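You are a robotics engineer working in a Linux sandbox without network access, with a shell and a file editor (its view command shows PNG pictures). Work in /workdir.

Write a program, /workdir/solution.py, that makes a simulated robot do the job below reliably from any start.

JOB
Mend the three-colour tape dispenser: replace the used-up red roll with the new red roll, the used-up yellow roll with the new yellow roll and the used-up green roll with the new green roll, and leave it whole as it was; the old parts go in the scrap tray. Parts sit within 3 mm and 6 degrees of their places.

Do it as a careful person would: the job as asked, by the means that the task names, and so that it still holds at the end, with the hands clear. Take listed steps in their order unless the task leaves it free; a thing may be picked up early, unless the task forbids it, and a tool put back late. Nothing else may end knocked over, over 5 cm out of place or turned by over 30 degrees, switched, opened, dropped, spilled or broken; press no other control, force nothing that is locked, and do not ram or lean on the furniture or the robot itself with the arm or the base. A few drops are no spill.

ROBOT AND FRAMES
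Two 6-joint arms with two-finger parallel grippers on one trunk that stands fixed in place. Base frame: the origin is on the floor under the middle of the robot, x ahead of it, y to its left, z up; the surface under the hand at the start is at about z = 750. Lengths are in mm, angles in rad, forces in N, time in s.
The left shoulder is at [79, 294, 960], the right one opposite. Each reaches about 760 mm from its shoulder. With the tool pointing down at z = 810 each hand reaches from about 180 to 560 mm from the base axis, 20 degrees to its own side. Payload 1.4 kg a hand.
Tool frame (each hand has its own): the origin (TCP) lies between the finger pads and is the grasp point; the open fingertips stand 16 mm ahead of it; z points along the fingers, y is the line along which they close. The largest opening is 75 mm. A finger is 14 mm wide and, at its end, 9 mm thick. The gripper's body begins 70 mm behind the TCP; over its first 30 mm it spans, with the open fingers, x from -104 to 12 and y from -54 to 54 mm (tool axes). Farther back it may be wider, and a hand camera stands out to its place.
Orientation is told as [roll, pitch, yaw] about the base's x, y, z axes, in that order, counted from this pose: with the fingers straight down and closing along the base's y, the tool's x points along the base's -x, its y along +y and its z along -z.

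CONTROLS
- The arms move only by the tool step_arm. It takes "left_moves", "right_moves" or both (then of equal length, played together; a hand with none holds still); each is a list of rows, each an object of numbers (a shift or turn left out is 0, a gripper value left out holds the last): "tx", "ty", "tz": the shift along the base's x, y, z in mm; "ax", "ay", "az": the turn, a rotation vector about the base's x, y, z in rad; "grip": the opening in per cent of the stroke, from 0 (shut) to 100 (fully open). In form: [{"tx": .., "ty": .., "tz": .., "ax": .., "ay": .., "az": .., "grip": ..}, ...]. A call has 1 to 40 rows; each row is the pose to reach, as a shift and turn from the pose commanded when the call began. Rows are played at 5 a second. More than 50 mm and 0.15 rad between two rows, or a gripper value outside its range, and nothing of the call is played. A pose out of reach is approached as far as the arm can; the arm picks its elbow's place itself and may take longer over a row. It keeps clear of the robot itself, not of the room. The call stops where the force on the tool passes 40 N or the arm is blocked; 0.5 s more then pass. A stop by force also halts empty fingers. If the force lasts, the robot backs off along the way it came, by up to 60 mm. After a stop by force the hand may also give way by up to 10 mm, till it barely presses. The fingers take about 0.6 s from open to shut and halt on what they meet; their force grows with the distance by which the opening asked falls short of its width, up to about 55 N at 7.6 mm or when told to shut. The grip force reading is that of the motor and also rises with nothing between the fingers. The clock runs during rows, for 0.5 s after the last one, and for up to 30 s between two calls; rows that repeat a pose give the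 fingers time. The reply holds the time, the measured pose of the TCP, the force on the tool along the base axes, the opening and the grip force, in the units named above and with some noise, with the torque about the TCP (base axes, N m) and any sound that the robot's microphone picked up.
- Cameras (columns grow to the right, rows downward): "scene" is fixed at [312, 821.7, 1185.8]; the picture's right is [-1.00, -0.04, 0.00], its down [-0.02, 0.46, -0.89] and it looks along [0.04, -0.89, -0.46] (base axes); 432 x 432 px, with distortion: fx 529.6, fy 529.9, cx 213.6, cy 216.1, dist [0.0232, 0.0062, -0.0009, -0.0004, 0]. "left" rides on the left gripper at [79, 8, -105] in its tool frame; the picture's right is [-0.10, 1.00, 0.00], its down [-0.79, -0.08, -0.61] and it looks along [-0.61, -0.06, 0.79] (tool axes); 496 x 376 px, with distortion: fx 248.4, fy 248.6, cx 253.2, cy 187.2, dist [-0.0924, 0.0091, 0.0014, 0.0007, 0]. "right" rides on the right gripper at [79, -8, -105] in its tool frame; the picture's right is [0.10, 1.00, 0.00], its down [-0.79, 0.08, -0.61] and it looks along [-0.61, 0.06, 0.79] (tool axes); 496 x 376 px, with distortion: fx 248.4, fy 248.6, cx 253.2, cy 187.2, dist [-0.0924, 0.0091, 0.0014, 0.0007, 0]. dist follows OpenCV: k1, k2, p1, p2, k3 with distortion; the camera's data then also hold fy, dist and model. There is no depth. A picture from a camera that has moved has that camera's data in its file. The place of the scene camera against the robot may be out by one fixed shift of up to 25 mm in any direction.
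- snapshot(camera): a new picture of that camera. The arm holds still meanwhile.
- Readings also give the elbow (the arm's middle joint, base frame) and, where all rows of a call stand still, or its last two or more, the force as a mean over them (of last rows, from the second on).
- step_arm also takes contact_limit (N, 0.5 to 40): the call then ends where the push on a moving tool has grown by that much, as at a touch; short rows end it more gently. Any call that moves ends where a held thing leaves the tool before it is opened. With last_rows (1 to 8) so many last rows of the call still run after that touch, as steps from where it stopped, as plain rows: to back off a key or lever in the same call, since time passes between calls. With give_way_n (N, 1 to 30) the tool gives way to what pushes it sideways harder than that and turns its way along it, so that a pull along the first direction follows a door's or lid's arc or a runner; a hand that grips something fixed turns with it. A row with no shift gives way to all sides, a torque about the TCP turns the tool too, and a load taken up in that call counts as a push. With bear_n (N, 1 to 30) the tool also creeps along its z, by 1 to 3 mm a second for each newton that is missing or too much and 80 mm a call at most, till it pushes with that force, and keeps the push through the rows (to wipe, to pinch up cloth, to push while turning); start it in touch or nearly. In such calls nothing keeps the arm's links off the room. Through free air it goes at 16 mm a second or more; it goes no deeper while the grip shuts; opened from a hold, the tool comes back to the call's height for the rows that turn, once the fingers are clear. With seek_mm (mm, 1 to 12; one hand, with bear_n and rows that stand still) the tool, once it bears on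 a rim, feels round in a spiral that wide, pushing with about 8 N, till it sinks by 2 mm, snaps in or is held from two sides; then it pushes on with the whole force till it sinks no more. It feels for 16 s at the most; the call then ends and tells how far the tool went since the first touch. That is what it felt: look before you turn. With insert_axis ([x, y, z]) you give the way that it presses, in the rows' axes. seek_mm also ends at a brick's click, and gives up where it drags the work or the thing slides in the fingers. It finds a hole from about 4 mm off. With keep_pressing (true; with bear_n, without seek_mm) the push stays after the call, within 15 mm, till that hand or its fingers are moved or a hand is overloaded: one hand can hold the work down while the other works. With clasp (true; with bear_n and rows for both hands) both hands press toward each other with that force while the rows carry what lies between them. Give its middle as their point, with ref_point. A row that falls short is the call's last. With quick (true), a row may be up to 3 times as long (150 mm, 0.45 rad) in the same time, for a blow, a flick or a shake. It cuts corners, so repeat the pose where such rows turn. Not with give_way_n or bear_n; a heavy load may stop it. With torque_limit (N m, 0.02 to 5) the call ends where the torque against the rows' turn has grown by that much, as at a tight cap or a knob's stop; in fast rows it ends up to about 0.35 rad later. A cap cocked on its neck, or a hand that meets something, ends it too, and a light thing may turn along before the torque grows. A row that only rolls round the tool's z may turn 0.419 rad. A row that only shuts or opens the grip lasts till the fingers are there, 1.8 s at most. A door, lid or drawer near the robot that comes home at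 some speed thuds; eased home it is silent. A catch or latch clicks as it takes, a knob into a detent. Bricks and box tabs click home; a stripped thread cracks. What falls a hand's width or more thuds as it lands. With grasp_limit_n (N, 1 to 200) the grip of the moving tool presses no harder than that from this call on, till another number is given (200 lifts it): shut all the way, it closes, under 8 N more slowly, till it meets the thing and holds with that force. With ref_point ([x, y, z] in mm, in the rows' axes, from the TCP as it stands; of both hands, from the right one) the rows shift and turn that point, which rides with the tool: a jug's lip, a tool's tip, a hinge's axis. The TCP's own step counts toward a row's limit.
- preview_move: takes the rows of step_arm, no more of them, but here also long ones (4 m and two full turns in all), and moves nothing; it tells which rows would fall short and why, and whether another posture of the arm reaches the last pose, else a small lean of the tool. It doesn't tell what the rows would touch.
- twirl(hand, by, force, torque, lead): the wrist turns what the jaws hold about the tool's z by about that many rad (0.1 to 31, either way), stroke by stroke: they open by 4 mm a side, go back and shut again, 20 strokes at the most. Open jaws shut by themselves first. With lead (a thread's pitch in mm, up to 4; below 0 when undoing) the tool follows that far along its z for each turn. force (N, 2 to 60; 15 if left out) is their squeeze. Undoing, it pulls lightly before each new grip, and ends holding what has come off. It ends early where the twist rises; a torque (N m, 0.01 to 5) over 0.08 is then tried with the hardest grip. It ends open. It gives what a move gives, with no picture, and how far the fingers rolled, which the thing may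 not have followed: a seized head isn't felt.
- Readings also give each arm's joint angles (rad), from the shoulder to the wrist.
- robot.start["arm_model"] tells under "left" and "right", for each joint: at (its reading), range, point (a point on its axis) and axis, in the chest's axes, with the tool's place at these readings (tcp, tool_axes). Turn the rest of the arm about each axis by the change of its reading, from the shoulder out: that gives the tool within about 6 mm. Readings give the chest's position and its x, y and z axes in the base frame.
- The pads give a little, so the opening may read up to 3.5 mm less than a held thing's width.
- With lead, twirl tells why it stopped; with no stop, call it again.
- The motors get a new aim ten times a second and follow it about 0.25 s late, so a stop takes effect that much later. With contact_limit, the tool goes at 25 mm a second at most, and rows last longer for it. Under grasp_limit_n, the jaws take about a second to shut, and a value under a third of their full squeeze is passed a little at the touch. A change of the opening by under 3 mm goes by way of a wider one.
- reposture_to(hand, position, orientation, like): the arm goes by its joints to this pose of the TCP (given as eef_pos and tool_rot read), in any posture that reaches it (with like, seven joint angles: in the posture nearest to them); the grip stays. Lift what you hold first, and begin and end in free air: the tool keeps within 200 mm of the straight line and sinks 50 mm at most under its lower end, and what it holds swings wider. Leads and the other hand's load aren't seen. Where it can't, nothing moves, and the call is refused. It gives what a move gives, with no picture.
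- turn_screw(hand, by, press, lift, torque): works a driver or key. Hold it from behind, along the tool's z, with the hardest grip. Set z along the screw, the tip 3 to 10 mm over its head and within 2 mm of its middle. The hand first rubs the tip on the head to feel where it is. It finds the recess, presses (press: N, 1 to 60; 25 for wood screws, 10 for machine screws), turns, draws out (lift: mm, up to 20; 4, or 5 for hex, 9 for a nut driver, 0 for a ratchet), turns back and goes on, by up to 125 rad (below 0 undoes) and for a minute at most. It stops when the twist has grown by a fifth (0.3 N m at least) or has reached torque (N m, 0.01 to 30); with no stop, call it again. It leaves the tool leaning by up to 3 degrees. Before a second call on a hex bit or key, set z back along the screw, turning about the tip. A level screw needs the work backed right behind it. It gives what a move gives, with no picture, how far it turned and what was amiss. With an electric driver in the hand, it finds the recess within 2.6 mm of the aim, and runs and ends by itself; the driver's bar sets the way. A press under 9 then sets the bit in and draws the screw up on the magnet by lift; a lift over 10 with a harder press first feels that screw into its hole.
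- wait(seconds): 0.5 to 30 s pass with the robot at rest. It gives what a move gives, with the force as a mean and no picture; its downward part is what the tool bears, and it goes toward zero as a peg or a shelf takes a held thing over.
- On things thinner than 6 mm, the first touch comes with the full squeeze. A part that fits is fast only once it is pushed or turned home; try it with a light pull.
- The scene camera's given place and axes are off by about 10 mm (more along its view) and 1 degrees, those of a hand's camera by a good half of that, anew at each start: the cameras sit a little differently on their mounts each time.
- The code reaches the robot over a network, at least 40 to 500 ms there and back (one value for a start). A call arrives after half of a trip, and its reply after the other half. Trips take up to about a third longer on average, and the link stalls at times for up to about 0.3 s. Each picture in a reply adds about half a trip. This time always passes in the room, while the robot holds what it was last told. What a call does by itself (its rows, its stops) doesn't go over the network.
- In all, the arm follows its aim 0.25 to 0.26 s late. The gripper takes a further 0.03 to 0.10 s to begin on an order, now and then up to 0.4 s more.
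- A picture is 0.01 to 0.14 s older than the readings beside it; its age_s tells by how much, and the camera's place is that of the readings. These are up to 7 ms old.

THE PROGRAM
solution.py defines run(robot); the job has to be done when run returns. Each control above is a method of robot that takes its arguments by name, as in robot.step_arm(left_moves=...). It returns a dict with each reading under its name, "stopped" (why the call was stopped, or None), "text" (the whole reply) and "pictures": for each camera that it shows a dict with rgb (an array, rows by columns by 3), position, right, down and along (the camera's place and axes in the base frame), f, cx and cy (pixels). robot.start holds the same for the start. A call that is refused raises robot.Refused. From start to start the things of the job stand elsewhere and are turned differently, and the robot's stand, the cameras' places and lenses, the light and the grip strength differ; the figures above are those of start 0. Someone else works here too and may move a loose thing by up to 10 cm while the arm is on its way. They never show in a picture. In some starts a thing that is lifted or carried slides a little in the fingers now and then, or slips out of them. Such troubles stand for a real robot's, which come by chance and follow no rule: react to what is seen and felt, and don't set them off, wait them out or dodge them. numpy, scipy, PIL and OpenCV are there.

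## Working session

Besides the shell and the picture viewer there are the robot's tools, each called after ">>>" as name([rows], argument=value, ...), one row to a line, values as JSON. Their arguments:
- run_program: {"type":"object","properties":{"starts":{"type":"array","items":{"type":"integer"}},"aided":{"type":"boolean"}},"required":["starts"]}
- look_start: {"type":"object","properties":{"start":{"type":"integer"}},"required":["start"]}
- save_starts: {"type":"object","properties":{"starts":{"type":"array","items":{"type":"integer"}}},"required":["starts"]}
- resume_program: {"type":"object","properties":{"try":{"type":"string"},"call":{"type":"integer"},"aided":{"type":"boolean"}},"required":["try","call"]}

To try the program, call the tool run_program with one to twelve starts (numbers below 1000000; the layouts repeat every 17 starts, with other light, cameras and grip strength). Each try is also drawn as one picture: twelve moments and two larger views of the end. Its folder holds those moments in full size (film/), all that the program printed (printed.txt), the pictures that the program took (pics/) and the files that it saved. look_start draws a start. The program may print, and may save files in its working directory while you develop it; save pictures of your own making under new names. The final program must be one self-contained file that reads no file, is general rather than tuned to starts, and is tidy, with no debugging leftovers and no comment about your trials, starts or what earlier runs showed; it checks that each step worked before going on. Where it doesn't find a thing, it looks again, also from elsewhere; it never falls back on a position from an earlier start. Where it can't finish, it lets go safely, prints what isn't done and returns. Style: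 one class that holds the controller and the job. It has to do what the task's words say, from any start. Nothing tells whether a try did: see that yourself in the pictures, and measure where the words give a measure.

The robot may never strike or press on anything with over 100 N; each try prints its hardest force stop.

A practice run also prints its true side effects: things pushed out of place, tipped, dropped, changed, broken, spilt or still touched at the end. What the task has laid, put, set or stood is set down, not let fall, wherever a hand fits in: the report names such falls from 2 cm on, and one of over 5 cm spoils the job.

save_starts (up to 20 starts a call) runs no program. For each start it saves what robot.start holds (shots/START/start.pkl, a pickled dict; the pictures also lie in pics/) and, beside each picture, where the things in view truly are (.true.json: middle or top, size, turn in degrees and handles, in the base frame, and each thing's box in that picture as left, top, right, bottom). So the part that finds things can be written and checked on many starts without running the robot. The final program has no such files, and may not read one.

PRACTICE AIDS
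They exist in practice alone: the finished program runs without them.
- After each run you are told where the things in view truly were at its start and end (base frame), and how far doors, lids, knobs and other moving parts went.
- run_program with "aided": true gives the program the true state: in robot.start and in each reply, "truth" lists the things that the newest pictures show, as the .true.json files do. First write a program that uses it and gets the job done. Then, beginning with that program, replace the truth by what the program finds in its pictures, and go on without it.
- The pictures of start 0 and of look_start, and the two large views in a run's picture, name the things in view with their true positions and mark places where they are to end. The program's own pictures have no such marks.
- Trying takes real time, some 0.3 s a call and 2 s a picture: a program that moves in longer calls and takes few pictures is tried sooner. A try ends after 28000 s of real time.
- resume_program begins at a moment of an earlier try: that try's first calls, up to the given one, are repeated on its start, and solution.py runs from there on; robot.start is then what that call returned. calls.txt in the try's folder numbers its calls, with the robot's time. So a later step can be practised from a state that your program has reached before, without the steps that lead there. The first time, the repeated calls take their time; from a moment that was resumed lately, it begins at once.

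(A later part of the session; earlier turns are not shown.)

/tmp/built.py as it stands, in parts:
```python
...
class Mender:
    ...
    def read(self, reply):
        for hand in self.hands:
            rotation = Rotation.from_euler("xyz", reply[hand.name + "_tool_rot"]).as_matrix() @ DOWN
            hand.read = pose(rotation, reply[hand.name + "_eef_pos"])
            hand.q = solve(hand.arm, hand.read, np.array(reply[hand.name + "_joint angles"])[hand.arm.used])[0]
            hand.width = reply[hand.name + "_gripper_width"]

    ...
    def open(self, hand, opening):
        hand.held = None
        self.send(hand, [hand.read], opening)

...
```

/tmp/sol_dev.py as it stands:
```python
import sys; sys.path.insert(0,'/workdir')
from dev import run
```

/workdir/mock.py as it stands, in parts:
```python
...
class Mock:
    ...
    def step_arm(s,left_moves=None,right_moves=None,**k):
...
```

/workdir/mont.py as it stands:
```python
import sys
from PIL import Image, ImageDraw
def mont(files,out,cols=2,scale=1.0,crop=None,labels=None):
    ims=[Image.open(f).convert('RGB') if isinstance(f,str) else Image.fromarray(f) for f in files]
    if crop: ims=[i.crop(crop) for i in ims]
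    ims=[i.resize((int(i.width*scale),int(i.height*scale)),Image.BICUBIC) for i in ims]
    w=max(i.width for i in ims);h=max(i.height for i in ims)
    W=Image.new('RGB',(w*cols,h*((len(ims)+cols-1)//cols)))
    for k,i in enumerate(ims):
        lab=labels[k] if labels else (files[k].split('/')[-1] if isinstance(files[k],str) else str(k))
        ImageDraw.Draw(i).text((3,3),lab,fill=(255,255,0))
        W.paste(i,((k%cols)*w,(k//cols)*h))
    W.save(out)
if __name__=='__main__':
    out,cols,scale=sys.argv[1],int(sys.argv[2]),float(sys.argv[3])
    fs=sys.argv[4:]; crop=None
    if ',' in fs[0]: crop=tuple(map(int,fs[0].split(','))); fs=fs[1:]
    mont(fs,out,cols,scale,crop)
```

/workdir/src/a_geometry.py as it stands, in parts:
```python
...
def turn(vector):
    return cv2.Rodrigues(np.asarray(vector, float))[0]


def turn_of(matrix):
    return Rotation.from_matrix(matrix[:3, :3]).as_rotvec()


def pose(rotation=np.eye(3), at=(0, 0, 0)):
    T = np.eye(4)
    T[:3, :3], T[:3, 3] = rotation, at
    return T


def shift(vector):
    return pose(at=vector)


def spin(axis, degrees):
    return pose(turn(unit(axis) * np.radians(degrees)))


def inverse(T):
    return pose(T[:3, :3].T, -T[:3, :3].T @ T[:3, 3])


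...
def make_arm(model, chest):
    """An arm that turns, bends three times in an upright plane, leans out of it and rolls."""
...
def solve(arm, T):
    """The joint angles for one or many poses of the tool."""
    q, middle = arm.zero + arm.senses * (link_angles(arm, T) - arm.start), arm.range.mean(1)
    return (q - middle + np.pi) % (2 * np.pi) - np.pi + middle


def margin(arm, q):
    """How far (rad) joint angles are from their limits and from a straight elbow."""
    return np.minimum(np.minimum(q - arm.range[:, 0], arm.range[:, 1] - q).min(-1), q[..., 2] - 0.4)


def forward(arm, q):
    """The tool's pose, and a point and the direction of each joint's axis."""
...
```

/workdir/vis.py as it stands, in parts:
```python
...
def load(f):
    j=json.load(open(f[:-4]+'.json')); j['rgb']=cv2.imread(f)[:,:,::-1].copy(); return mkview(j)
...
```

```bash
cd /workdir && ./L 17:14 | grep -n -A12 "== thread" | head -30; ./C 17:14 88 99 roll; python3 mont.py v/a.jpg 2 1.3 250,150,750,560 runs/017_start14/dbg/088_l.jpg runs/017_start14/dbg/090_l.jpg
```

```text
38:[86 t174] == thread red
39-[88 t179]   held spindle 1.00/51 [ 2.  -0.4 22.5] ax[-19   1 -98] was [ 1.8 -0.5 22.8] ax[-22   0 -98] w 28.7
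40-[88 t179]   measure v88 0.87/157 [ 337.7 -145.   757.8] ax[  1   1 100] off [ 5.7 -1.  -1.7] 0.7deg
41-[90 t182]   held spindle 0.78/40 [ 1.8 -0.5 22.8] ax[-21  -1 -98] was [ 2.  -0.4 22.5] ax[-19   0 -98] w 28.7
42-[90 t182]   measure v90 0.85/86 [ 343.2 -149.6  760.2] ax[  1   2 100] off [ 5.5 -4.6  2.4] 1.4deg
43-[98 t190]   settle left 3 calls err [ 1.1 -1.4  4.7] 0.6deg False
44-[98 t190] TROUBLE in thread the spindle does not go in
45-[98 t190] NATURAL the spindle does not go in
46-[98 t190] CASE C2
47-[98 t190] == take_out yellow
48-[100 t195]   settle left 1 calls err [-0.6  1.8 -0.6] 0.4deg True
49-[103 t200]   measure v103 0.78/94 [465.8 -19.1 793.8] ax[-53  85   0] off [-0.2  0.6 -0. ] 0.4deg
50-[109 t207]   settle right 3 calls err [1.  0.6 0.7] 0.3deg True
88 snapshot [('red roll', [355.0, -145.0, 759.0], 0), ('yellow roll', [486.0, -375.0, 759.0], 0), ('green roll', [506.0, -274.0, 763.0], 0), ('used-up red roll', [453.0, 185.0, 763.0], 180), ('used-up yellow roll', [482.0, -24.0, 795.0], 90), ('used-up green roll', [510.0, -70.0, 795.0], 90), ('clear tape roll', [651.0, -222.0, 756.0], 0)]
89 t182 l3 [  7.7  -3.2 -33.9] gNone | L [ 347.6 -171.6  837.4] F[ 3 -6  0] w28.7 R [ 348.6 -343.9  979. ] F[0 0 0] w49.5 
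90 snapshot [('red roll', [355.0, -145.0, 759.0], 0), ('yellow roll', [486.0, -375.0, 759.0], 0), ('green roll', [506.0, -274.0, 763.0], 0), ('used-up red roll', [453.0, 185.0, 763.0], 180), ('used-up yellow roll', [482.0, -24.0, 795.0], 90), ('used-up green roll', [510.0, -70.0, 795.0], 90), ('clear tape roll', [651.0, -222.0, 756.0], 0)]
91 t184 l1 [ 4.6 -5.3  4.3] gNone | L [ 350.9 -176.2  841.4] F[-4  6  0] w28.7 R [ 348.6 -343.9  979. ] F[1 0 0] w49.5 
92 t184 l1 [-0.3  2.8 -9.1] gNone | L [ 346.5 -168.5  820.9] F[-3  2 -1] w28.7 R [ 348.6 -343.9  979.1] F[ 0  0 -1] w49.5 
93 t185 l2 [ 4.2 -5.   8.4] gNone | L [ 353.5 -178.3  835.5] F[ 3 -5 -1] w28.7 R [ 348.7 -343.9  979.1] F[ 0  0 -1] w49.5 
94 t186 l2 [ -2.7   4.6 -13.1] gNone | L [ 351. -173.  823.] F[-4  6  0] w28.7 R [ 348.7 -343.9  979.1] F[-1  1  1] w49.5 
95 t187 l2 [-0.1 -0.9 -9.6] gNone | L [ 352.1 -175.6  820.3] F[ 1 -3  1] w28.7 R [ 348.7 -343.9  979.1] F[ 1 -1  0] w49.5 
96 t188 l1 [-1.2  1.7 -6.9] gNone | L [ 351.7 -176.6  819.8] F[ 2 -4  4] w28.7 R [ 348.7 -343.9  979.1] F[0 0 0] w49.5 
97 t189 l1 [-0.8  2.7 -6.4] gNone | L [ 351.8 -175.5  819.7] F[ 4 -6  4] w28.7 R [ 348.7 -344.   979.2] F[-1  1  0] w49.5 
98 t190 l1 [-0.9  1.6 -6.3] gNone | L [ 352.  -175.3  818.4] F[-2  4  4] w28.7 R [ 348.7 -343.9  979.2] F[ 0 -1  1] w49.5 
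99 t194 l19 [  2.6 515.  153.7] gNone | L [352.2 343.5 950.2] F[1 0 1] w28.7 R [ 348.9 -344.3  979.2] F[ 0  0 -1] w49.5 
```

View /workdir/v/a.jpg

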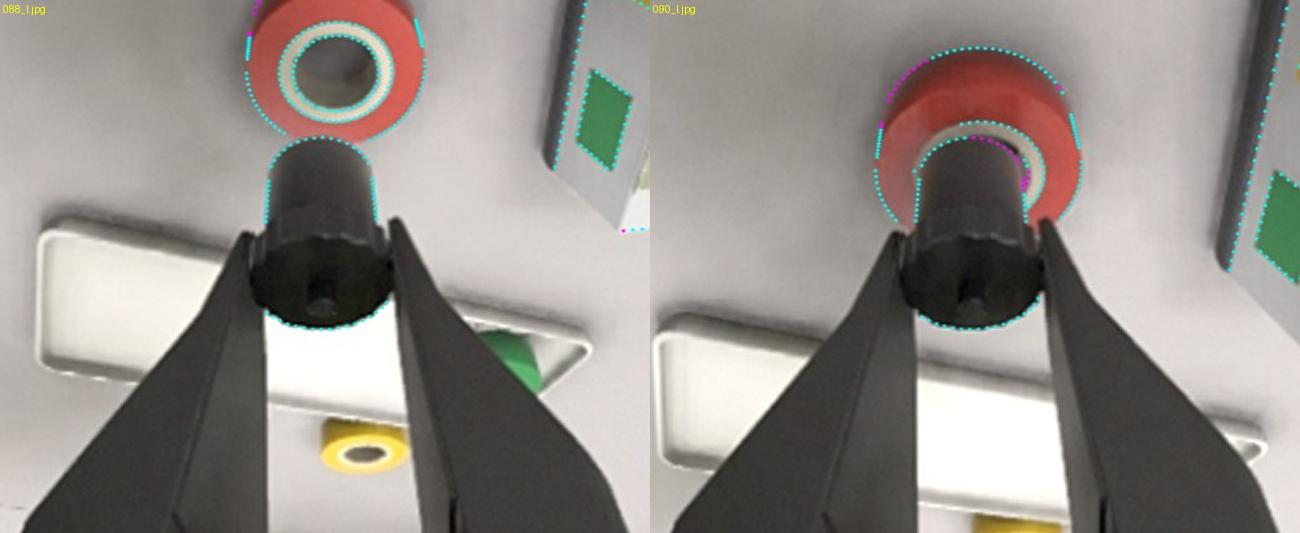

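```bash
cd /workdir && cat > t_lag.py <<'E'
import pickle,glob,sys
exec(open('/workdir/src/a_geometry.py').read())
np.set_printoptions(precision=1,suppress=True,linewidth=200)
DOWN=np.diag([-1.,1,-1])
def rd(r,h): return pose(Rotation.from_euler("xyz", r[h + "_tool_rot"]).as_matrix() @ DOWN,r[h+'_eef_pos'])
def series(run,h):
    n=int(run.split('start')[1])%17
    c=pickle.load(open(f'/workdir/runs/{run}/calls.pkl','rb'));st=pickle.load(open(f'/workdir/shots/{n}/start.pkl','rb'))
    arm=make_arm(st['arm_model'][h],pose(np.transpose(st["chest axes"]), st["chest position"]))
    C=rd(st,h);out=[];q0=solve(arm,C)
    for i,(k,kw,r) in enumerate(c):
        if h+'_moves' in kw:
            P=[C]+[pose(turn([w['ax'],w['ay'],w['az']])@C[:3,:3],C[:3,3]+[w['tx'],w['ty'],w['tz']]) for w in kw[h+'_moves']]
            Q=solve(arm,np.array(P));C=P[-1];q=solve(arm,rd(r,h))
            out.append(Record(i=i+1,n=len(P)-1,cmd=Q[-1],dc=Q[-1]-Q[0],last=Q[-1]-Q[-2],q=q,dq=q-q0,stopped=r['stopped'] or 'reach' in r['text'],arm=arm,grip=kw[h+'_moves'][0].get('grip')));q0=q
            if out[-1].stopped: break
    return out
if __name__=='__main__':
    for o in series(sys.argv[1],sys.argv[2]):
        if int(sys.argv[3])<=o.i<=int(sys.argv[4]): print(o.i,o.n,'dcmd',np.degrees(o.dc),'dq',np.degrees(o.dq),'lag',np.degrees(o.q-o.cmd))
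E
python3 t_lag.py 017_start14 left 54 98
```

```text
57 12 dcmd [ 14.9  28.9 -17.8 -16.5 -60.1  -9.3] dq [ 14.4  27.7 -16.8 -16.6 -59.7  -9.5] lag [-0.1 -0.8  0.7 -0.1  0.3 -0. ]
59 4 dcmd [  5.4  -0.    7.9 -15.7   1.2   9.3] dq [  5.2   0.6   6.5 -15.2   0.5   9.3] lag [-0.2 -0.2 -0.7  0.3 -0.3 -0. ]
61 2 dcmd [ 1.8 -0.1  2.6 -3.3  0.9  1.9] dq [ 1.9  0.3  2.8 -2.9  1.2  1.6] lag [-0.2  0.3 -0.5  0.7  0.  -0.2]
62 2 dcmd [ 1.3 -0.5  1.8 -4.4  0.2  2.7] dq [ 1.2 -0.1  1.4 -4.4  0.2  2.7] lag [-0.3  0.7 -0.9  0.7 -0.  -0.3]
63 2 dcmd [ 1.  -0.4  1.6 -2.6  0.4  1.6] dq [ 0.5 -0.8  1.7 -2.6  0.9  1.7] lag [-0.8  0.3 -0.7  0.8  0.5 -0.3]
64 1 dcmd [ 0.5  0.4 -0.1 -0.  -0.6 -0. ] dq [ 0.2  0.1  0.5 -1.2 -0.1  0.4] lag [-1.1  0.1 -0.1 -0.4  1.   0.1]
65 1 dcmd [ 0.3  0.3 -0.7  1.2 -0.5 -0.4] dq [ 0.1  0.1 -0.3  0.5  0.2 -0.3] lag [-1.2 -0.2  0.3 -1.1  1.7  0.3]
66 1 dcmd [ 0.2  0.2 -0.3  0.7 -0.7 -0.1] dq [ 0.   0.4 -0.6  0.8 -0.2 -0.4] lag [-1.4 -0.   0.  -0.9  2.2 -0. ]
67 1 dcmd [0. 0. 0. 0. 0. 0.] dq [ 0.3 -0.1  0.3 -0.  -0.6  0. ] lag [-1.  -0.2  0.3 -0.9  1.6  0. ]
72 13 dcmd [ 0.2 -3.   2.   7.4 56.6 -7.4] dq [ 0.9 -3.8  2.3  8.7 54.6 -7.7] lag [-0.3 -1.   0.6  0.3 -0.5 -0.3]
73 1 dcmd [ 0.2  1.3 -0.3 -1.8  1.8 -0.1] dq [ 0.3  1.   0.2 -2.3  2.1 -0. ] lag [-0.2 -1.3  1.1 -0.2 -0.2 -0.2]
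75 4 dcmd [ 0.   4.1  3.7 -8.1 -0.3 -0.3] dq [ 0.2  5.1  2.8 -8.2 -0.1 -0.1] lag [-0.  -0.3  0.2 -0.3  0.  -0. ]
76 4 dcmd [-0.3  1.7  2.4 -3.9 -0.2 -0.2] dq [-0.3  1.8  1.9 -3.3 -0.  -0.1] lag [-0.  -0.1 -0.3  0.3  0.2  0. ]
77 1 dcmd [0. 0. 0. 0. 0. 0.] dq [ 0.1  0.   0.1 -0.2 -0.  -0. ] lag [ 0.  -0.1 -0.1  0.1  0.2 -0. ]
78 6 dcmd [ 0.  -5.9 -4.1  9.8 -0.   0. ] dq [-0.2 -5.3 -3.7  9.5 -0.1 -0.1] lag [-0.2  0.5  0.3 -0.2  0.1 -0.1]
79 2 dcmd [ 0.2 -2.6 -2.5  3.5 -0.1  0.1] dq [ 0.2 -2.9 -2.   2.9 -0.1  0. ] lag [-0.2  0.2  0.8 -0.7  0.1 -0.2]
81 4 dcmd [-0.   2.6  4.  -6.   0.  -0. ] dq [ 0.   2.3  2.9 -5.1 -0.1  0. ] lag [-0.2 -0.1 -0.3  0.2 -0.1 -0.1]
82 3 dcmd [-0.1  2.1  2.1 -3.8  0.1 -0.1] dq [-0.1  1.7  2.4 -3.7 -0.  -0.1] lag [-0.2 -0.5 -0.1  0.3 -0.2 -0.2]
83 2 dcmd [ 0.   1.3  0.4 -1.6  0.1  0. ] dq [-0.1  1.4  0.5 -1.8  0.   0. ] lag [-0.2 -0.4 -0.1  0.1 -0.3 -0.2]
84 1 dcmd [0. 0. 0. 0. 0. 0.] dq [ 0.2  0.2  0.  -0.1  0.4 -0.1] lag [-0.1 -0.2 -0.   0.   0.1 -0.3]
85 6 dcmd [-0.  -5.4 -4.8 10.   0.  -0. ] dq [-0.  -4.6 -4.7 10.  -0.1 -0. ] lag [-0.1  0.7  0.  -0.  -0.1 -0.3]
87 17 dcmd [ 41.6  37.  -67.6  33.4  -0.3   0. ] dq [ 41.8  35.2 -65.8  32.9  -0.1   0.3] lag [ 0.1 -1.2  1.8 -0.5  0.1 -0. ]
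89 3 dcmd [ -0.5   9.1 -10.5   3.5  -0.2  -0.7] dq [ -0.7   9.  -10.1   2.6  -0.5  -0.8] lag [-0.1 -1.2  2.2 -1.4 -0.2 -0.2]
91 1 dcmd [-0.1 -1.   1.3 -2.3  0.1 -0.1] dq [ 0.  -0.  -0.6 -0.8  0.2  0.1] lag [ 0.  -0.3  0.3  0.  -0.  -0. ]
92 1 dcmd [-0.1 -1.2  4.5 -2.8 -0.  -0.1] dq [-0.  -0.8  5.9 -2.9 -0.1 -0.2] lag [ 0.1  0.2  1.7 -0.1 -0.1 -0.1]
93 2 dcmd [-0.1 -0.4 -0.9 -0.5  0.1  0.1] dq [-0.  -0.  -2.8 -0.2  0.2  0.2] lag [ 0.1  0.5 -0.3  0.3 -0.1 -0.1]
94 2 dcmd [-0.  -0.6  4.  -2.1 -0.1 -0. ] dq [-0.1 -1.1  4.8 -2.6 -0.1 -0. ] lag [ 0.1  0.   0.6 -0.2 -0.1 -0.1]
95 2 dcmd [ 0.1  0.6  1.  -1.5  0.   0. ] dq [ 0.1  0.2  0.3 -1.1  0.1  0. ] lag [ 0.1 -0.4 -0.1  0.2  0.  -0.1]
96 1 dcmd [-0.   0.5  0.5 -0.3 -0.1 -0. ] dq [ 0.1  0.4 -0.7  0.3 -0.1 -0. ] lag [ 0.2 -0.4 -1.3  0.8 -0.  -0.1]
97 1 dcmd [-0.1  0.1  1.1 -0.6  0.  -0. ] dq [-0.1 -1.1  2.2 -1.3  0.   0. ] lag [ 0.2 -1.7 -0.1  0.  -0.1 -0. ]
98 1 dcmd [ 0.   1.2 -1.1  0.8  0.  -0.1] dq [-0.1  0.8 -1.4  0.9 -0.2 -0.2] lag [ 0.1 -2.1 -0.4  0.1 -0.2 -0.1]
```

```bash
cd /workdir && cat > x_lag.py <<'E'
import pickle
exec(open('/workdir/src/a_geometry.py').read())
DOWN=np.diag([-1.,1,-1])
def rd(r,h): return pose(Rotation.from_euler("xyz", r[h + "_tool_rot"]).as_matrix() @ DOWN,r[h+'_eef_pos'])
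def run(robot):
    st=robot.start;h='left';arm=make_arm(st['arm_model'][h],pose(np.transpose(st["chest axes"]), st["chest position"]))
    S=Record(C=rd(st,h));S.q=solve(arm,S.C);log=[]
    def go(dq,n,tag,shape=lambda t:t):
        rows=[]
        for k in range(n):
            T=forward(arm,S.q+np.radians(dq)*shape((k+1)/n))[0];ch=np.r_[T[:3,3]-S.C[:3,3],turn_of(T@inverse(S.C))]
            rows.append(dict(zip(("tx","ty","tz","ax","ay","az"),ch.tolist())))
        r=robot.step_arm(left_moves=rows);S.C=T;S.q=S.q+np.radians(dq)
        log.append((tag,n,np.array(dq,float),np.degrees(solve(arm,rd(r,h))-S.q),r['stopped']))
    T=shift((560,150,900))@spin(Z,-15)@pose(DOWN)@spin(Y,20)
    go(np.degrees(solve(arm,T)-S.q),14,'go')
    d=np.array([1,-1,1,-1,1,1.])
    for size,n,rep in((3,10,2),(3,1,2),(3,3,2),(.4,1,8)):
        for s in(1,-1):
            for k in range(rep): go(d*s*size,n,f'{s*size}')
    d=np.array([1,1,1,1,-1,-1.])
    for size,n,rep in((2,6,2),(.4,2,7)):
        for s in(-1,1):
            for k in range(rep): go(d*s*size,n,f'b{s*size}')
    go(d*0,5,'rest');go(d*0,20,'rest')
    pickle.dump(log,open('lag.pkl','wb'))
E
cat > solution.py <<'E'
import sys; sys.path.insert(0,'/workdir')
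from x_lag import run
E
```

```text
(no output)
```

>>> run_program(starts=[14,3], aided=true)

```text
start 14: the program ran to its end; ended at 59 s after 49 calls; force stops 0; side effects: none; picture: runs/018_start14/film.png
truly, at the start (base frame, mm): three-colour tape dispenser middle [462.0, -36.0, 778.0], turned -58.0 degrees; ribbed spindle middle [453.0, 22.0, 795.0], turned -62.0 degrees; ribbed spindle middle [482.0, -24.0, 795.0], turned -62.0 degrees; ribbed spindle middle [510.0, -70.0, 795.0], turned -62.0 degrees; red roll middle [418.0, -298.0, 763.0], turned -85.0 degrees; yellow roll middle [486.0, -375.0, 759.0], turned 50.0 degrees; green roll middle [505.0, -274.0, 763.0], turned 25.0 degrees; used-up red roll middle [453.0, 22.0, 795.0], turned 123.0 degrees; used-up yellow roll middle [482.0, -24.0, 795.0], turned 123.0 degrees; used-up green roll middle [510.0, -70.0, 795.0], turned 123.0 degrees; scrap top [411.0, 190.0, 754.0], turned -98.0 degrees; supply tray middle [418.0, -297.0, 756.0], turned -85.0 degrees; scrap tray middle [411.0, 190.0, 762.0], turned -98.0 degrees; clear tape roll middle [651.0, -222.0, 756.0], turned -90.0 degrees; empty tape core middle [672.0, -67.0, 787.0], turned 100.0 degrees; tape spindle middle [672.0, -63.0, 787.0], turned 90.0 degrees
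truly, at the end (base frame, mm): three-colour tape dispenser middle [462.0, -36.0, 778.0], turned -58.0 degrees; ribbed spindle middle [453.0, 22.0, 795.0], turned -62.0 degrees; ribbed spindle middle [482.0, -24.0, 795.0], turned -62.0 degrees; ribbed spindle middle [510.0, -70.0, 795.0], turned -62.0 degrees; red roll middle [418.0, -298.0, 763.0], turned -85.0 degrees; yellow roll middle [486.0, -375.0, 759.0], turned 50.0 degrees; green roll middle [505.0, -274.0, 763.0], turned 25.0 degrees; used-up red roll middle [453.0, 22.0, 795.0], turned 123.0 degrees; used-up yellow roll middle [482.0, -24.0, 795.0], turned 123.0 degrees; used-up green roll middle [510.0, -70.0, 795.0], turned 123.0 degrees; scrap top [411.0, 190.0, 754.0], turned -98.0 degrees; scrap tray middle [411.0, 190.0, 762.0], turned -98.0 degrees; supply tray middle [418.0, -297.0, 756.0], turned -85.0 degrees; clear tape roll middle [651.0, -222.0, 756.0], turned -90.0 degrees; tape spindle middle [672.0, -63.0, 787.0], turned 90.0 degrees; tape dispenser middle [662.0, -63.0, 776.0], turned -90.0 degrees

start 3: the program ran to its end; ended at 65 s after 49 calls; force stops 0; side effects: none; picture: runs/018_start3/film.png
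truly, at the start (base frame, mm): three-colour tape dispenser middle [313.0, 83.0, 778.0], turned -93.0 degrees; ribbed spindle middle [339.0, 136.0, 795.0], turned -97.0 degrees; ribbed spindle middle [336.0, 82.0, 795.0], turned -97.0 degrees; ribbed spindle middle [334.0, 28.0, 795.0], turned -97.0 degrees; red roll middle [336.0, -65.0, 759.0], turned -174.0 degrees; yellow roll middle [541.0, 126.0, 759.0], turned 168.0 degrees; green roll middle [465.0, -294.0, 759.0], turned -32.0 degrees; used-up red roll middle [339.0, 136.0, 795.0], turned 88.0 degrees; used-up yellow roll middle [336.0, 82.0, 795.0], turned 88.0 degrees; used-up green roll middle [334.0, 28.0, 795.0], turned 88.0 degrees; scrap top [401.0, 344.0, 754.0], turned -95.0 degrees; scrap tray middle [401.0, 344.0, 762.0], turned -95.0 degrees; supply tray middle [395.0, -190.0, 756.0], turned -90.0 degrees; front right aerial middle [670.0, 403.0, 820.0], turned to -16.2 degrees (shut 0.0, open -75.0); tape end middle [577.0, -121.0, 756.0], slid to 0.0 (shut 0.0, open 90.0); tape spindle middle [622.0, 37.0, 787.0], turned 90.0 degrees
truly, at the end (base frame, mm): three-colour tape dispenser middle [313.0, 83.0, 778.0], turned -93.0 degrees; ribbed spindle middle [339.0, 136.0, 795.0], turned -97.0 degrees; ribbed spindle middle [336.0, 82.0, 795.0], turned -97.0 degrees; ribbed spindle middle [334.0, 28.0, 795.0], turned -97.0 degrees; red roll middle [336.0, -65.0, 759.0], turned -174.0 degrees; yellow roll middle [541.0, 126.0, 759.0], turned 168.0 degrees; green roll middle [465.0, -294.0, 759.0], turned -32.0 degrees; used-up red roll middle [339.0, 136.0, 795.0], turned 88.0 degrees; used-up yellow roll middle [336.0, 82.0, 795.0], turned 88.0 degrees; used-up green roll middle [334.0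, 28.0, 795.0], turned 88.0 degrees; scrap top [401.0, 344.0, 754.0], turned -95.0 degrees; scrap tray middle [401.0, 344.0, 762.0], turned -95.0 degrees; supply tray middle [395.0, -190.0, 756.0], turned -90.0 degrees; tape spindle middle [622.0, 37.0, 787.0], turned 90.0 degrees; empty tape core middle [622.0, 33.0, 787.0], turned 100.0 degrees; tape dispenser middle [612.0, 37.0, 776.0], turned -90.0 degrees
truly, parts that move: front right aerial turns from 0 (shut) to -75 (open) degrees: -16.2 at the start, -16.2 to -16.2 on the way, -16.2 at the end; tape end slides from 0 (shut) to 90 (open) mm: 0 at the start, 0 to 0 on the way, 0 at the end
```

```bash
cd /workdir && cp /tmp/sol_dev.py solution.py 2>/dev/null || printf "import sys; sys.path.insert(0,'/workdir')\nfrom dev import run\n" > solution.py; cp solution.py /tmp/sol_dev.py; python3 - <<'E'
import pickle,numpy as np
a,b=[pickle.load(open(f'runs/018_start{s}/lag.pkl','rb')) for s in(14,3)]
for x,y in zip(a,b): print(f'{x[0]:6}{x[1]:3}',*[f'{v:5.1f}' for v in x[3]],' |',*[f'{v:5.1f}' for v in y[3]])
E
```

```text
go     14  17.7 -40.1  48.2 -27.4   0.2  27.1  |  -5.4 -41.9  50.4 -22.2   0.2   5.0
3      10  15.4 -36.6  44.1 -24.5  -1.5  24.9  |  -4.8 -39.5  46.7 -20.2   0.0   4.6
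3      10  15.6 -32.9  38.3 -21.1  -0.5  24.4  |  -4.1 -38.3  44.3 -19.5   0.5   4.3
-3     10  15.3 -37.1  45.4 -24.4  -1.4  24.8  |  -4.6 -40.5  47.4 -21.0   0.7   4.6
-3     10  14.6 -41.4  53.3 -27.4  -2.6  24.7  |  -5.1 -41.6  49.7 -22.2   0.5   5.2
3       1  14.7 -37.7  45.6 -24.3  -1.9  24.4  |  -4.7 -39.7  46.9 -20.3   0.2   4.5
3       1  15.6 -33.3  38.2 -21.2  -0.5  24.3  |  -4.2 -38.5  44.4 -19.3   0.7   4.3
-3      1  15.2 -37.1  45.2 -24.3  -1.5  24.6  |  -4.6 -40.5  47.2 -21.1   0.5   4.8
-3      1  14.6 -40.9  52.0 -27.3  -2.5  24.8  |  -5.4 -41.7  50.1 -22.3   0.3   4.9
3       3  14.9 -37.8  45.7 -24.4  -1.9  24.2  |  -5.2 -39.7  47.1 -20.8  -0.2   4.1
3       3  15.3 -33.6  38.6 -21.2  -0.7  24.2  |  -4.4 -38.4  44.4 -19.6   0.3   4.1
-3      3  15.2 -37.2  46.0 -24.4  -1.3  24.7  |  -4.5 -40.2  46.9 -20.9   0.9   4.8
-3      3  14.6 -41.2  53.3 -27.4  -2.5  24.5  |  -5.2 -41.9  49.9 -22.4   0.5   5.2
0.4     1  14.5 -40.8  52.4 -27.0  -2.7  24.4  |  -5.4 -41.2  49.6 -21.9   0.2   4.7
0.4     1  14.7 -40.4  51.7 -26.6  -2.5  24.7  |  -5.4 -40.9  49.1 -21.6   0.0   4.5
0.4     1  14.7 -39.9  50.3 -26.1  -2.5  24.5  |  -5.2 -40.5  48.6 -21.3   0.0   4.6
0.4     1  14.7 -39.4  49.7 -25.6  -2.5  24.1  |  -5.1 -40.3  48.1 -21.2  -0.3   4.5
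0.4     1  14.8 -39.0  48.3 -25.2  -2.3  24.4  |  -5.0 -39.8  47.6 -20.7  -0.0   4.6
0.4     1  14.8 -38.6  47.9 -25.0  -2.0  24.4  |  -5.1 -39.5  47.0 -20.4  -0.1   4.4
0.4     1  14.8 -38.2  46.8 -24.6  -2.0  24.3  |  -5.0 -39.8  46.6 -20.6   0.0   4.5
0.4     1  15.0 -37.5  45.6 -24.0  -1.8  24.5  |  -4.8 -39.4  46.3 -20.2   0.2   4.4
-0.4    1  15.2 -37.9  46.0 -24.5  -1.5  24.8  |  -4.6 -40.1  46.9 -20.7   0.6   4.8
-0.4    1  15.3 -38.2  47.0 -24.9  -1.6  24.7  |  -4.5 -40.3  47.1 -20.8   0.6   4.9
-0.4    1  15.1 -38.6  48.1 -25.2  -1.7  24.6  |  -4.7 -40.7  47.7 -21.3   0.5   4.8
-0.4    1  15.1 -39.1  49.1 -25.7  -1.8  24.7  |  -4.8 -40.6  47.9 -21.2   0.4   4.7
-0.4    1  15.2 -39.4  49.7 -26.1  -1.9  24.8  |  -5.1 -41.0  48.6 -21.7   0.3   4.6
-0.4    1  15.1 -40.4  51.2 -26.6  -2.3  24.9  |  -5.0 -41.0  49.0 -21.7   0.5   4.9
-0.4    1  15.0 -40.8  52.0 -26.9  -2.3  24.7  |  -5.1 -41.1  48.9 -21.7   0.2   4.9
-0.4    1  14.8 -41.4  53.3 -27.4  -2.6  25.1  |  -5.1 -41.6  49.9 -22.3   0.2   4.9
b-2     6  15.0 -42.3  54.9 -25.0  -1.1  24.2  |  -5.3 -40.4  49.4 -21.9  -0.4   4.0
b-2     6  15.0 -43.1  56.6 -24.5   0.6  23.9  |  -5.3 -40.2  49.8 -23.0  -0.6   3.3
b2      6  14.5 -43.1  55.5 -25.2  -0.9  24.5  |  -5.6 -41.4  50.0 -22.7   0.1   4.2
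b2      6  14.4 -42.2  53.1 -27.4  -2.6  24.9  |  -5.5 -41.9  50.0 -22.4   0.2   4.8
b-0.4   2  14.6 -41.6  53.2 -26.9  -2.8  24.4  |  -5.3 -40.9  49.4 -21.9   0.0   4.5
b-0.4   2  14.9 -41.3  53.2 -26.5  -2.3  24.3  |  -5.3 -40.5  49.6 -21.8  -0.2   4.2
b-0.4   2  14.9 -41.2  53.8 -26.0  -1.8  24.4  |  -5.3 -40.5  49.5 -21.9  -0.2   4.2
b-0.4   2  14.9 -41.8  54.6 -25.6  -1.6  24.2  |  -5.3 -40.5  49.8 -22.2  -0.2   4.1
b-0.4   2  14.8 -42.1  55.1 -25.1  -1.1  24.1  |  -5.3 -40.6  49.9 -22.2  -0.3   4.0
b-0.4   2  15.0 -42.7  55.7 -25.1  -0.9  24.1  |  -5.1 -40.5  49.7 -22.3  -0.4   3.9
b-0.4   2  15.0 -42.5  55.8 -24.8  -0.5  24.2  |  -5.2 -40.4  49.8 -22.4  -0.4   3.7
b0.4    2  14.8 -42.8  55.2 -24.7  -0.2  24.5  |  -5.4 -40.7  49.1 -22.4  -0.0   4.2
b0.4    2  14.6 -43.1  55.1 -25.2  -0.7  24.5  |  -5.6 -41.0  49.5 -22.6   0.2   4.2
b0.4    2  14.5 -42.5  54.4 -25.8  -1.2  24.6  |  -5.4 -41.2  49.7 -22.7   0.2   4.4
b0.4    2  14.6 -42.5  54.1 -26.0  -1.4  24.6  |  -5.4 -41.1  49.5 -22.5   0.3   4.7
b0.4    2  14.4 -41.9  53.3 -26.4  -1.8  24.8  |  -5.3 -41.3  49.8 -22.4   0.4   4.6
b0.4    2  14.5 -41.8  53.1 -27.0  -2.2  24.6  |  -5.6 -41.3  49.5 -22.2   0.2   4.8
b0.4    2  14.7 -41.6  52.8 -27.5  -2.5  24.8  |  -5.6 -41.7  50.1 -22.3   0.3   4.9
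rest    5  14.7 -41.6  52.8 -27.4  -2.5  24.9  |  -5.7 -41.6  50.0 -22.2   0.3   4.9
rest   20  14.7 -41.5  52.7 -27.4  -2.5  24.8  |  -5.6 -41.6  50.1 -22.2   0.3   4.9
```

```bash
cd /workdir && sed -i 's/shift((560,150,900))@spin(Z,-15)@pose(DOWN)@spin(Y,20)/shift((600,150,860))@spin(Z,-15)@pose(DOWN)@spin(Y,-20)/' x_lag.py && printf "import sys; sys.path.insert(0,'/workdir')\nfrom x_lag import run\n" > solution.py; python3 - <<'E'
exec(open('/workdir/x_lag.py').read())
st=pickle.load(open('/workdir/shots/14/start.pkl','rb'));arm=make_arm(st['arm_model']['left'],pose(np.transpose(st["chest axes"]), st["chest position"]))
print(solve(arm,shift((600,150,860))@spin(Z,-15)@pose(DOWN)@spin(Y,-20)))
E
```

```text
[0.27122043 1.29622754 0.24018183 1.25608659 1.57415473 0.00900612]
```

>>> run_program(starts=[14,3], aided=true)

```text
start 14: the program ran to its end; ended at 60 s after 49 calls; force stops 3, the hardest at 40 N; side effects: none; picture: runs/019_start14/film.png
truly, at the start (base frame, mm): three-colour tape dispenser middle [462.0, -36.0, 778.0], turned -58.0 degrees; ribbed spindle middle [453.0, 22.0, 795.0], turned -62.0 degrees; ribbed spindle middle [482.0, -24.0, 795.0], turned -62.0 degrees; ribbed spindle middle [510.0, -70.0, 795.0], turned -62.0 degrees; red roll middle [418.0, -298.0, 763.0], turned -85.0 degrees; yellow roll middle [486.0, -375.0, 759.0], turned 50.0 degrees; green roll middle [505.0, -274.0, 763.0], turned 25.0 degrees; used-up red roll middle [453.0, 22.0, 795.0], turned 123.0 degrees; used-up yellow roll middle [482.0, -24.0, 795.0], turned 123.0 degrees; used-up green roll middle [510.0, -70.0, 795.0], turned 123.0 degrees; scrap top [411.0, 190.0, 754.0], turned -98.0 degrees; supply tray middle [418.0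, -297.0, 756.0], turned -85.0 degrees; scrap tray middle [411.0, 190.0, 762.0], turned -98.0 degrees; clear tape roll middle [651.0, -222.0, 756.0], turned -90.0 degrees; empty tape core middle [672.0, -67.0, 787.0], turned 100.0 degrees; tape spindle middle [672.0, -63.0, 787.0], turned 90.0 degrees
truly, at the end (base frame, mm): three-colour tape dispenser middle [462.0, -36.0, 778.0], turned -58.0 degrees; ribbed spindle middle [453.0, 22.0, 795.0], turned -62.0 degrees; ribbed spindle middle [482.0, -24.0, 795.0], turned -62.0 degrees; ribbed spindle middle [510.0, -70.0, 795.0], turned -62.0 degrees; red roll middle [418.0, -298.0, 763.0], turned -85.0 degrees; yellow roll middle [486.0, -375.0, 759.0], turned 50.0 degrees; green roll middle [505.0, -274.0, 763.0], turned 25.0 degrees; used-up red roll middle [453.0, 22.0, 795.0], turned 123.0 degrees; used-up yellow roll middle [482.0, -24.0, 795.0], turned 123.0 degrees; used-up green roll middle [510.0, -70.0, 795.0], turned 123.0 degrees; scrap top [411.0, 190.0, 754.0], turned -98.0 degrees; scrap tray middle [411.0, 190.0, 762.0], turned -98.0 degrees; front right aerial middle [720.0, 303.0, 820.0], turned to -16.2 degrees (shut 0.0, open -75.0); supply tray middle [418.0, -297.0, 756.0], turned -85.0 degrees; network plug middle [726.0, 379.0, 779.0], turned -99.0 degrees; adapter lead plug middle [811.0, 222.0, 763.0], turned -149.0 degrees
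truly, parts that move: front right aerial turns from 0 (shut) to -75 (open) degrees: -16.2 at the start, -16.2 to -16.2 on the way, -16.2 at the end; right aerial turns from 0 (shut) to -75 (open) degrees: -5.1 at the start, -5.1 to -5.1 on the way, -5.1 at the end

start 3: the program ran to its end; ended at 68 s after 49 calls; force stops 0; side effects: none; picture: runs/019_start3/film.png
truly, at the start (base frame, mm): three-colour tape dispenser middle [313.0, 83.0, 778.0], turned -93.0 degrees; ribbed spindle middle [339.0, 136.0, 795.0], turned -97.0 degrees; ribbed spindle middle [336.0, 82.0, 795.0], turned -97.0 degrees; ribbed spindle middle [334.0, 28.0, 795.0], turned -97.0 degrees; red roll middle [336.0, -65.0, 759.0], turned -174.0 degrees; yellow roll middle [541.0, 126.0, 759.0], turned 168.0 degrees; green roll middle [465.0, -294.0, 759.0], turned -32.0 degrees; used-up red roll middle [339.0, 136.0, 795.0], turned 88.0 degrees; used-up yellow roll middle [336.0, 82.0, 795.0], turned 88.0 degrees; used-up green roll middle [334.0, 28.0, 795.0], turned 88.0 degrees; scrap top [401.0, 344.0, 754.0], turned -95.0 degrees; scrap tray middle [401.0, 344.0, 762.0], turned -95.0 degrees; supply tray middle [395.0, -190.0, 756.0], turned -90.0 degrees; front right aerial middle [670.0, 403.0, 820.0], turned to -16.2 degrees (shut 0.0, open -75.0); tape end middle [577.0, -121.0, 756.0], slid to 0.0 (shut 0.0, open 90.0); tape spindle middle [622.0, 37.0, 787.0], turned 90.0 degrees
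truly, at the end (base frame, mm): three-colour tape dispenser middle [313.0, 83.0, 778.0], turned -93.0 degrees; ribbed spindle middle [339.0, 136.0, 795.0], turned -97.0 degrees; ribbed spindle middle [336.0, 82.0, 795.0], turned -97.0 degrees; ribbed spindle middle [334.0, 28.0, 795.0], turned -97.0 degrees; red roll middle [336.0, -65.0, 759.0], turned -174.0 degrees; yellow roll middle [541.0, 126.0, 759.0], turned 168.0 degrees; green roll middle [465.0, -294.0, 759.0], turned -32.0 degrees; used-up red roll middle [339.0, 136.0, 795.0], turned 88.0 degrees; used-up yellow roll middle [336.0, 82.0, 795.0], turned 88.0 degrees; used-up green roll middle [334.0, 28.0, 795.0], turned 88.0 degrees; scrap top [401.0, 344.0, 754.0], turned -95.0 degrees; tape spindle middle [622.0, 37.0, 787.0], turned 90.0 degrees; empty tape core middle [622.0, 33.0, 787.0], turned 100.0 degrees; tape dispenser middle [612.0, 37.0, 776.0], turned -90.0 degrees; network cable middle [761.0, 115.0, 745.0]; power adapter middle [798.0, 261.0, 764.0], turned -59.0 degrees
truly, parts that move: front right aerial turns from 0 (shut) to -75 (open) degrees: -16.2 at the start, -16.2 to -16.2 on the way, -16.2 at the end; tape end slides from 0 (shut) to 90 (open) mm: 0 at the start, 0 to 0 on the way, 0 at the end; right aerial turns from 0 (shut) to -75 (open) degrees: -5.1 at the start, -5.1 to -5.1 on the way, -5.1 at the end
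```

```bash
cd /workdir && cp /tmp/sol_dev.py solution.py; cat solution.py; python3 - <<'E'
import pickle,numpy as np
a,b=[pickle.load(open(f'runs/019_start{s}/lag.pkl','rb')) for s in(14,3)]
for x,y in zip(a,b): print(f'{x[0]:6}{x[1]:3}',*[f'{v:4.1f}' for v in x[3]],' |',*[f'{v:4.1f}' for v in y[3]])
E
```

```text
import sys; sys.path.insert(0,'/workdir')
from dev import run
go     14  0.5 -4.5  9.0 -5.6 -0.0  0.2  | -0.1 -4.7  9.0 -4.4 -0.1  0.3
3      10 -2.3 -2.8 13.4 -6.7 -2.3 -2.7  | -0.1  1.0 -0.7  1.3 -0.3 -0.0
3      10 -3.7  0.2 15.5 -3.4 -3.8 -3.6  | -0.2 -1.4  3.6 -1.8 -0.4 -0.1
-3     10 -3.3 -0.0 14.1 -3.1 -2.3 -4.1  |  0.2 -2.7  6.0 -3.1  0.5  0.1
-3     10 -1.9 -0.7 19.9 -5.0 -0.6 -2.8  |  0.3 -1.6  2.9 -1.6  0.4  0.5
3       1 -2.2  0.1 16.8 -2.2 -2.0 -2.6  | -0.1 -1.6  3.4 -1.2 -0.4 -0.3
3       1 -2.1 -2.3 20.1 -4.5 -2.6 -1.8  | -0.3 -0.4  1.5 -0.6 -0.6 -0.3
-3      1 -1.9 -2.3 19.6 -5.8 -1.6 -2.1  |  0.2 -3.9  8.0 -4.4  0.3  0.5
-3      1 -1.9 -2.8 20.7 -7.1 -0.5 -2.6  | -0.1 -4.3  8.2 -4.3  0.3 -0.1
3       3 -2.1 -1.2 19.2 -4.8 -1.7 -2.5  | -0.2 -0.1  1.7 -0.4 -0.4 -0.3
3       3 -2.4 -2.6 21.5 -5.8 -2.9 -2.0  | -0.3 -1.4  3.6 -1.9 -0.6 -0.5
-3      3 -2.1 -2.8 21.7 -7.0 -1.3 -2.2  |  0.1 -0.5  0.7 -0.4  0.3  0.2
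-3      3 -2.1 -1.0 20.4 -6.0 -0.7 -2.9  |  0.1 -3.4  7.3 -3.8  0.2  0.1
0.4     1 -2.2 -0.6 19.6 -5.4 -1.0 -3.0  | -0.2 -2.7  5.8 -2.8 -0.0 -0.2
0.4     1 -2.2 -0.8 19.5 -5.3 -1.3 -3.1  | -0.2 -2.2  4.7 -2.4 -0.2 -0.3
0.4     1 -2.2 -0.9 19.9 -5.3 -1.2 -2.7  | -0.1 -2.3  5.1 -2.7 -0.3 -0.0
0.4     1 -2.4 -1.3 20.2 -5.7 -1.6 -2.9  | -0.1 -2.4  3.2 -2.4 -0.4 -0.3
0.4     1 -2.3 -1.4 19.8 -5.5 -1.6 -2.5  | -0.1 -1.4  2.6 -1.5 -0.3 -0.2
0.4     1 -2.4 -1.9 21.0 -5.8 -1.6 -2.6  | -0.3 -0.7  1.5 -0.6 -0.7 -0.4
0.4     1 -2.4 -1.9 21.3 -5.7 -1.9 -2.8  | -0.1  1.7 -2.8  1.8 -0.6 -0.3
0.4     1 -2.2 -2.1 20.9 -6.0 -1.8 -2.3  |  0.0  1.0 -1.0  0.8 -0.1 -0.0
-0.4    1 -2.0 -2.7 21.8 -6.4 -1.4 -2.0  |  0.2 -0.8  2.1 -0.8 -0.0  0.3
-0.4    1 -1.8 -2.3 20.6 -5.8 -1.0 -2.3  |  0.3 -1.6  3.2 -1.6  0.3  0.5
-0.4    1 -1.8 -2.6 21.0 -6.2 -1.2 -2.3  |  0.2 -1.7  3.7 -2.1  0.1  0.2
-0.4    1 -2.0 -2.5 21.4 -6.3 -1.1 -2.2  |  0.2 -1.7  3.0 -1.6  0.4  0.4
-0.4    1 -1.8 -2.2 20.8 -6.2 -1.1 -2.3  |  0.0 -1.3  3.0 -1.4  0.1  0.2
-0.4    1 -1.7 -2.0 21.5 -6.6 -0.6 -2.2  |  0.1 -2.8  6.6 -3.5  0.2  0.4
-0.4    1 -1.9 -2.5 22.5 -7.2 -0.7 -2.7  |  0.2 -0.2 -0.4 -0.0  0.2  0.3
-0.4    1 -1.9 -2.6 21.9 -7.3 -0.7 -2.6  |  0.3 -2.3  5.8 -3.0  0.5  0.4
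b-2     6 -2.3 -3.7 24.4 -7.0 -1.9 -3.0  |  0.2 -1.4  2.0 -1.4 -0.2 -0.1
b-2     6 -2.7 -7.3 30.1 -9.4 -2.6 -2.7  |  0.1 -3.7  6.4 -4.2 -0.2 -0.1
b2      6 -2.6 -5.6 26.4 -8.9 -1.3 -2.6  | -0.2 -3.8  8.0 -4.0  0.2  0.3
b2      6 -2.3 -2.1 20.5 -6.3 -0.8 -2.7  | -0.2 -3.4  8.0 -4.2 -0.0  0.2
b-0.4   2 -2.1 -2.1 19.8 -6.0 -1.1 -3.0  |  0.0 -2.3  3.0 -1.8 -0.2 -0.2
b-0.4   2 -2.1 -1.7 20.3 -5.6 -1.3 -3.1  |  0.3 -0.1  0.8 -0.4 -0.2 -0.3
b-0.4   2 -2.2 -3.0 22.8 -6.8 -1.5 -3.1  |  0.1 -0.1  1.2 -0.5 -0.1 -0.2
b-0.4   2 -2.1 -3.2 23.7 -6.9 -1.6 -3.0  |  0.2 -2.3  5.6 -2.8 -0.1 -0.3
b-0.4   2 -2.3 -4.5 25.4 -8.1 -1.6 -3.0  |  0.1 -3.0  6.9 -3.5 -0.2 -0.3
b-0.4   2 -2.3 -4.9 26.6 -8.4 -2.0 -2.8  |  0.1 -2.3  5.4 -2.7 -0.2 -0.1
b-0.4   2 -2.4 -5.1 26.6 -8.2 -2.0 -2.7  |  0.2 -3.4  8.1 -3.9 -0.3 -0.3
b0.4    2 -2.4 -5.4 26.0 -8.4 -1.5 -2.6  | -0.0 -4.3  7.9 -4.3  0.1  0.2
b0.4    2 -2.6 -4.9 24.9 -8.0 -1.4 -2.7  | -0.2 -1.2  2.3 -1.2  0.1  0.3
b0.4    2 -2.5 -4.6 25.0 -8.0 -1.1 -2.6  | -0.1 -1.8  4.3 -2.2  0.3  0.1
b0.4    2 -2.3 -3.9 23.5 -7.3 -1.0 -2.5  | -0.1 -2.3  4.6 -2.5  0.1  0.2
b0.4    2 -2.4 -3.1 22.1 -6.7 -1.0 -2.7  | -0.1 -0.4  0.8 -0.6  0.1  0.4
b0.4    2 -2.3 -2.6 20.9 -6.1 -0.7 -2.6  | -0.1 -1.4  3.1 -1.7  0.3  0.4
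b0.4    2 -2.1 -1.3 19.5 -5.6 -0.7 -2.5  | -0.3 -3.2  6.6 -3.2  0.3  0.1
rest    5 -2.1 -1.1 19.2 -5.4 -0.7 -2.6  | -0.2 -3.6  7.3 -3.6  0.2  0.1
rest   20 -2.1 -1.1 19.1 -5.3 -0.7 -2.5  | -0.2 -3.3  6.8 -3.3  0.2  0.1
```

```bash
cd /workdir && sed -i 's/shift((600,150,860))@spin(Z,-15)@pose(DOWN)@spin(Y,-20)/shift((510,60,900))@spin(Z,-28)@pose(DOWN)@spin(Y,-25)/' x_lag.py && printf "import sys; sys.path.insert(0,'/workdir')\nfrom x_lag import run\n" > solution.py; python3 - <<'E'
exec(open('/workdir/x_lag.py').read())
st=pickle.load(open('/workdir/shots/14/start.pkl','rb'));arm=make_arm(st['arm_model']['left'],pose(np.transpose(st["chest axes"]), st["chest position"]))
q=solve(arm,shift((510,60,900))@spin(Z,-28)@pose(DOWN)@spin(Y,-25));print(q,margin(arm,q))
for d in(6*np.array([1,-1,1,-1,1,1.]),-4*np.array([1,1,1,1,-1,-1.])): print(forward(arm,q+np.radians(d))[0][:3,3])
import t_lag
for o in t_lag.series('017_start14','left'):
    if o.i in(87,89,92,96): print(o.i,o.q)
E
```

```text
[4.90095558e-01 7.33817253e-01 1.15577042e+00 8.15627336e-01
 1.57154543e+00 1.41690941e-03] 0.7202626642304117
[492.03036556  23.28263429 925.65192969]
[560.16697729  85.91053712 965.26893435]
87 [ 1.   1.1  0.7  1.1  1.6 -0. ]
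89 [ 1.   1.2  0.5  1.1  1.6 -0. ]
92 [ 1.   1.2  0.6  1.1  1.6 -0. ]
96 [ 1.   1.2  0.6  1.   1.6 -0. ]
```

>>> run_program(starts=[14], aided=true)

```text
start 14: the program ran to its end; ended at 61 s after 49 calls; force stops 0; side effects: none; picture: runs/020_start14/film.png
truly, at the start (base frame, mm): three-colour tape dispenser middle [462.0, -36.0, 778.0], turned -58.0 degrees; ribbed spindle middle [453.0, 22.0, 795.0], turned -62.0 degrees; ribbed spindle middle [482.0, -24.0, 795.0], turned -62.0 degrees; ribbed spindle middle [510.0, -70.0, 795.0], turned -62.0 degrees; red roll middle [418.0, -298.0, 763.0], turned -85.0 degrees; yellow roll middle [486.0, -375.0, 759.0], turned 50.0 degrees; green roll middle [505.0, -274.0, 763.0], turned 25.0 degrees; used-up red roll middle [453.0, 22.0, 795.0], turned 123.0 degrees; used-up yellow roll middle [482.0, -24.0, 795.0], turned 123.0 degrees; used-up green roll middle [510.0, -70.0, 795.0], turned 123.0 degrees; scrap top [411.0, 190.0, 754.0], turned -98.0 degrees; supply tray middle [418.0, -297.0, 756.0], turned -85.0 degrees; scrap tray middle [411.0, 190.0, 762.0], turned -98.0 degrees; clear tape roll middle [651.0, -222.0, 756.0], turned -90.0 degrees; empty tape core middle [672.0, -67.0, 787.0], turned 100.0 degrees; tape spindle middle [672.0, -63.0, 787.0], turned 90.0 degrees
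truly, at the end (base frame, mm): three-colour tape dispenser middle [462.0, -36.0, 778.0], turned -58.0 degrees; ribbed spindle middle [453.0, 22.0, 795.0], turned -62.0 degrees; ribbed spindle middle [482.0, -24.0, 795.0], turned -62.0 degrees; ribbed spindle middle [510.0, -70.0, 795.0], turned -62.0 degrees; red roll middle [418.0, -298.0, 763.0], turned -85.0 degrees; yellow roll middle [486.0, -375.0, 759.0], turned 50.0 degrees; green roll middle [505.0, -274.0, 763.0], turned 25.0 degrees; used-up red roll middle [453.0, 22.0, 795.0], turned 123.0 degrees; used-up yellow roll middle [482.0, -24.0, 795.0], turned 123.0 degrees; used-up green roll middle [510.0, -70.0, 795.0], turned 123.0 degrees; scrap top [411.0, 190.0, 754.0], turned -98.0 degrees; scrap tray middle [411.0, 190.0, 762.0], turned -98.0 degrees; tape spindle middle [672.0, -63.0, 787.0], turned 90.0 degrees; empty tape core middle [672.0, -67.0, 787.0], turned 100.0 degrees; tape dispenser middle [662.0, -63.0, 776.0], turned -90.0 degrees; supply tray middle [418.0, -297.0, 756.0], turned -85.0 degrees
```

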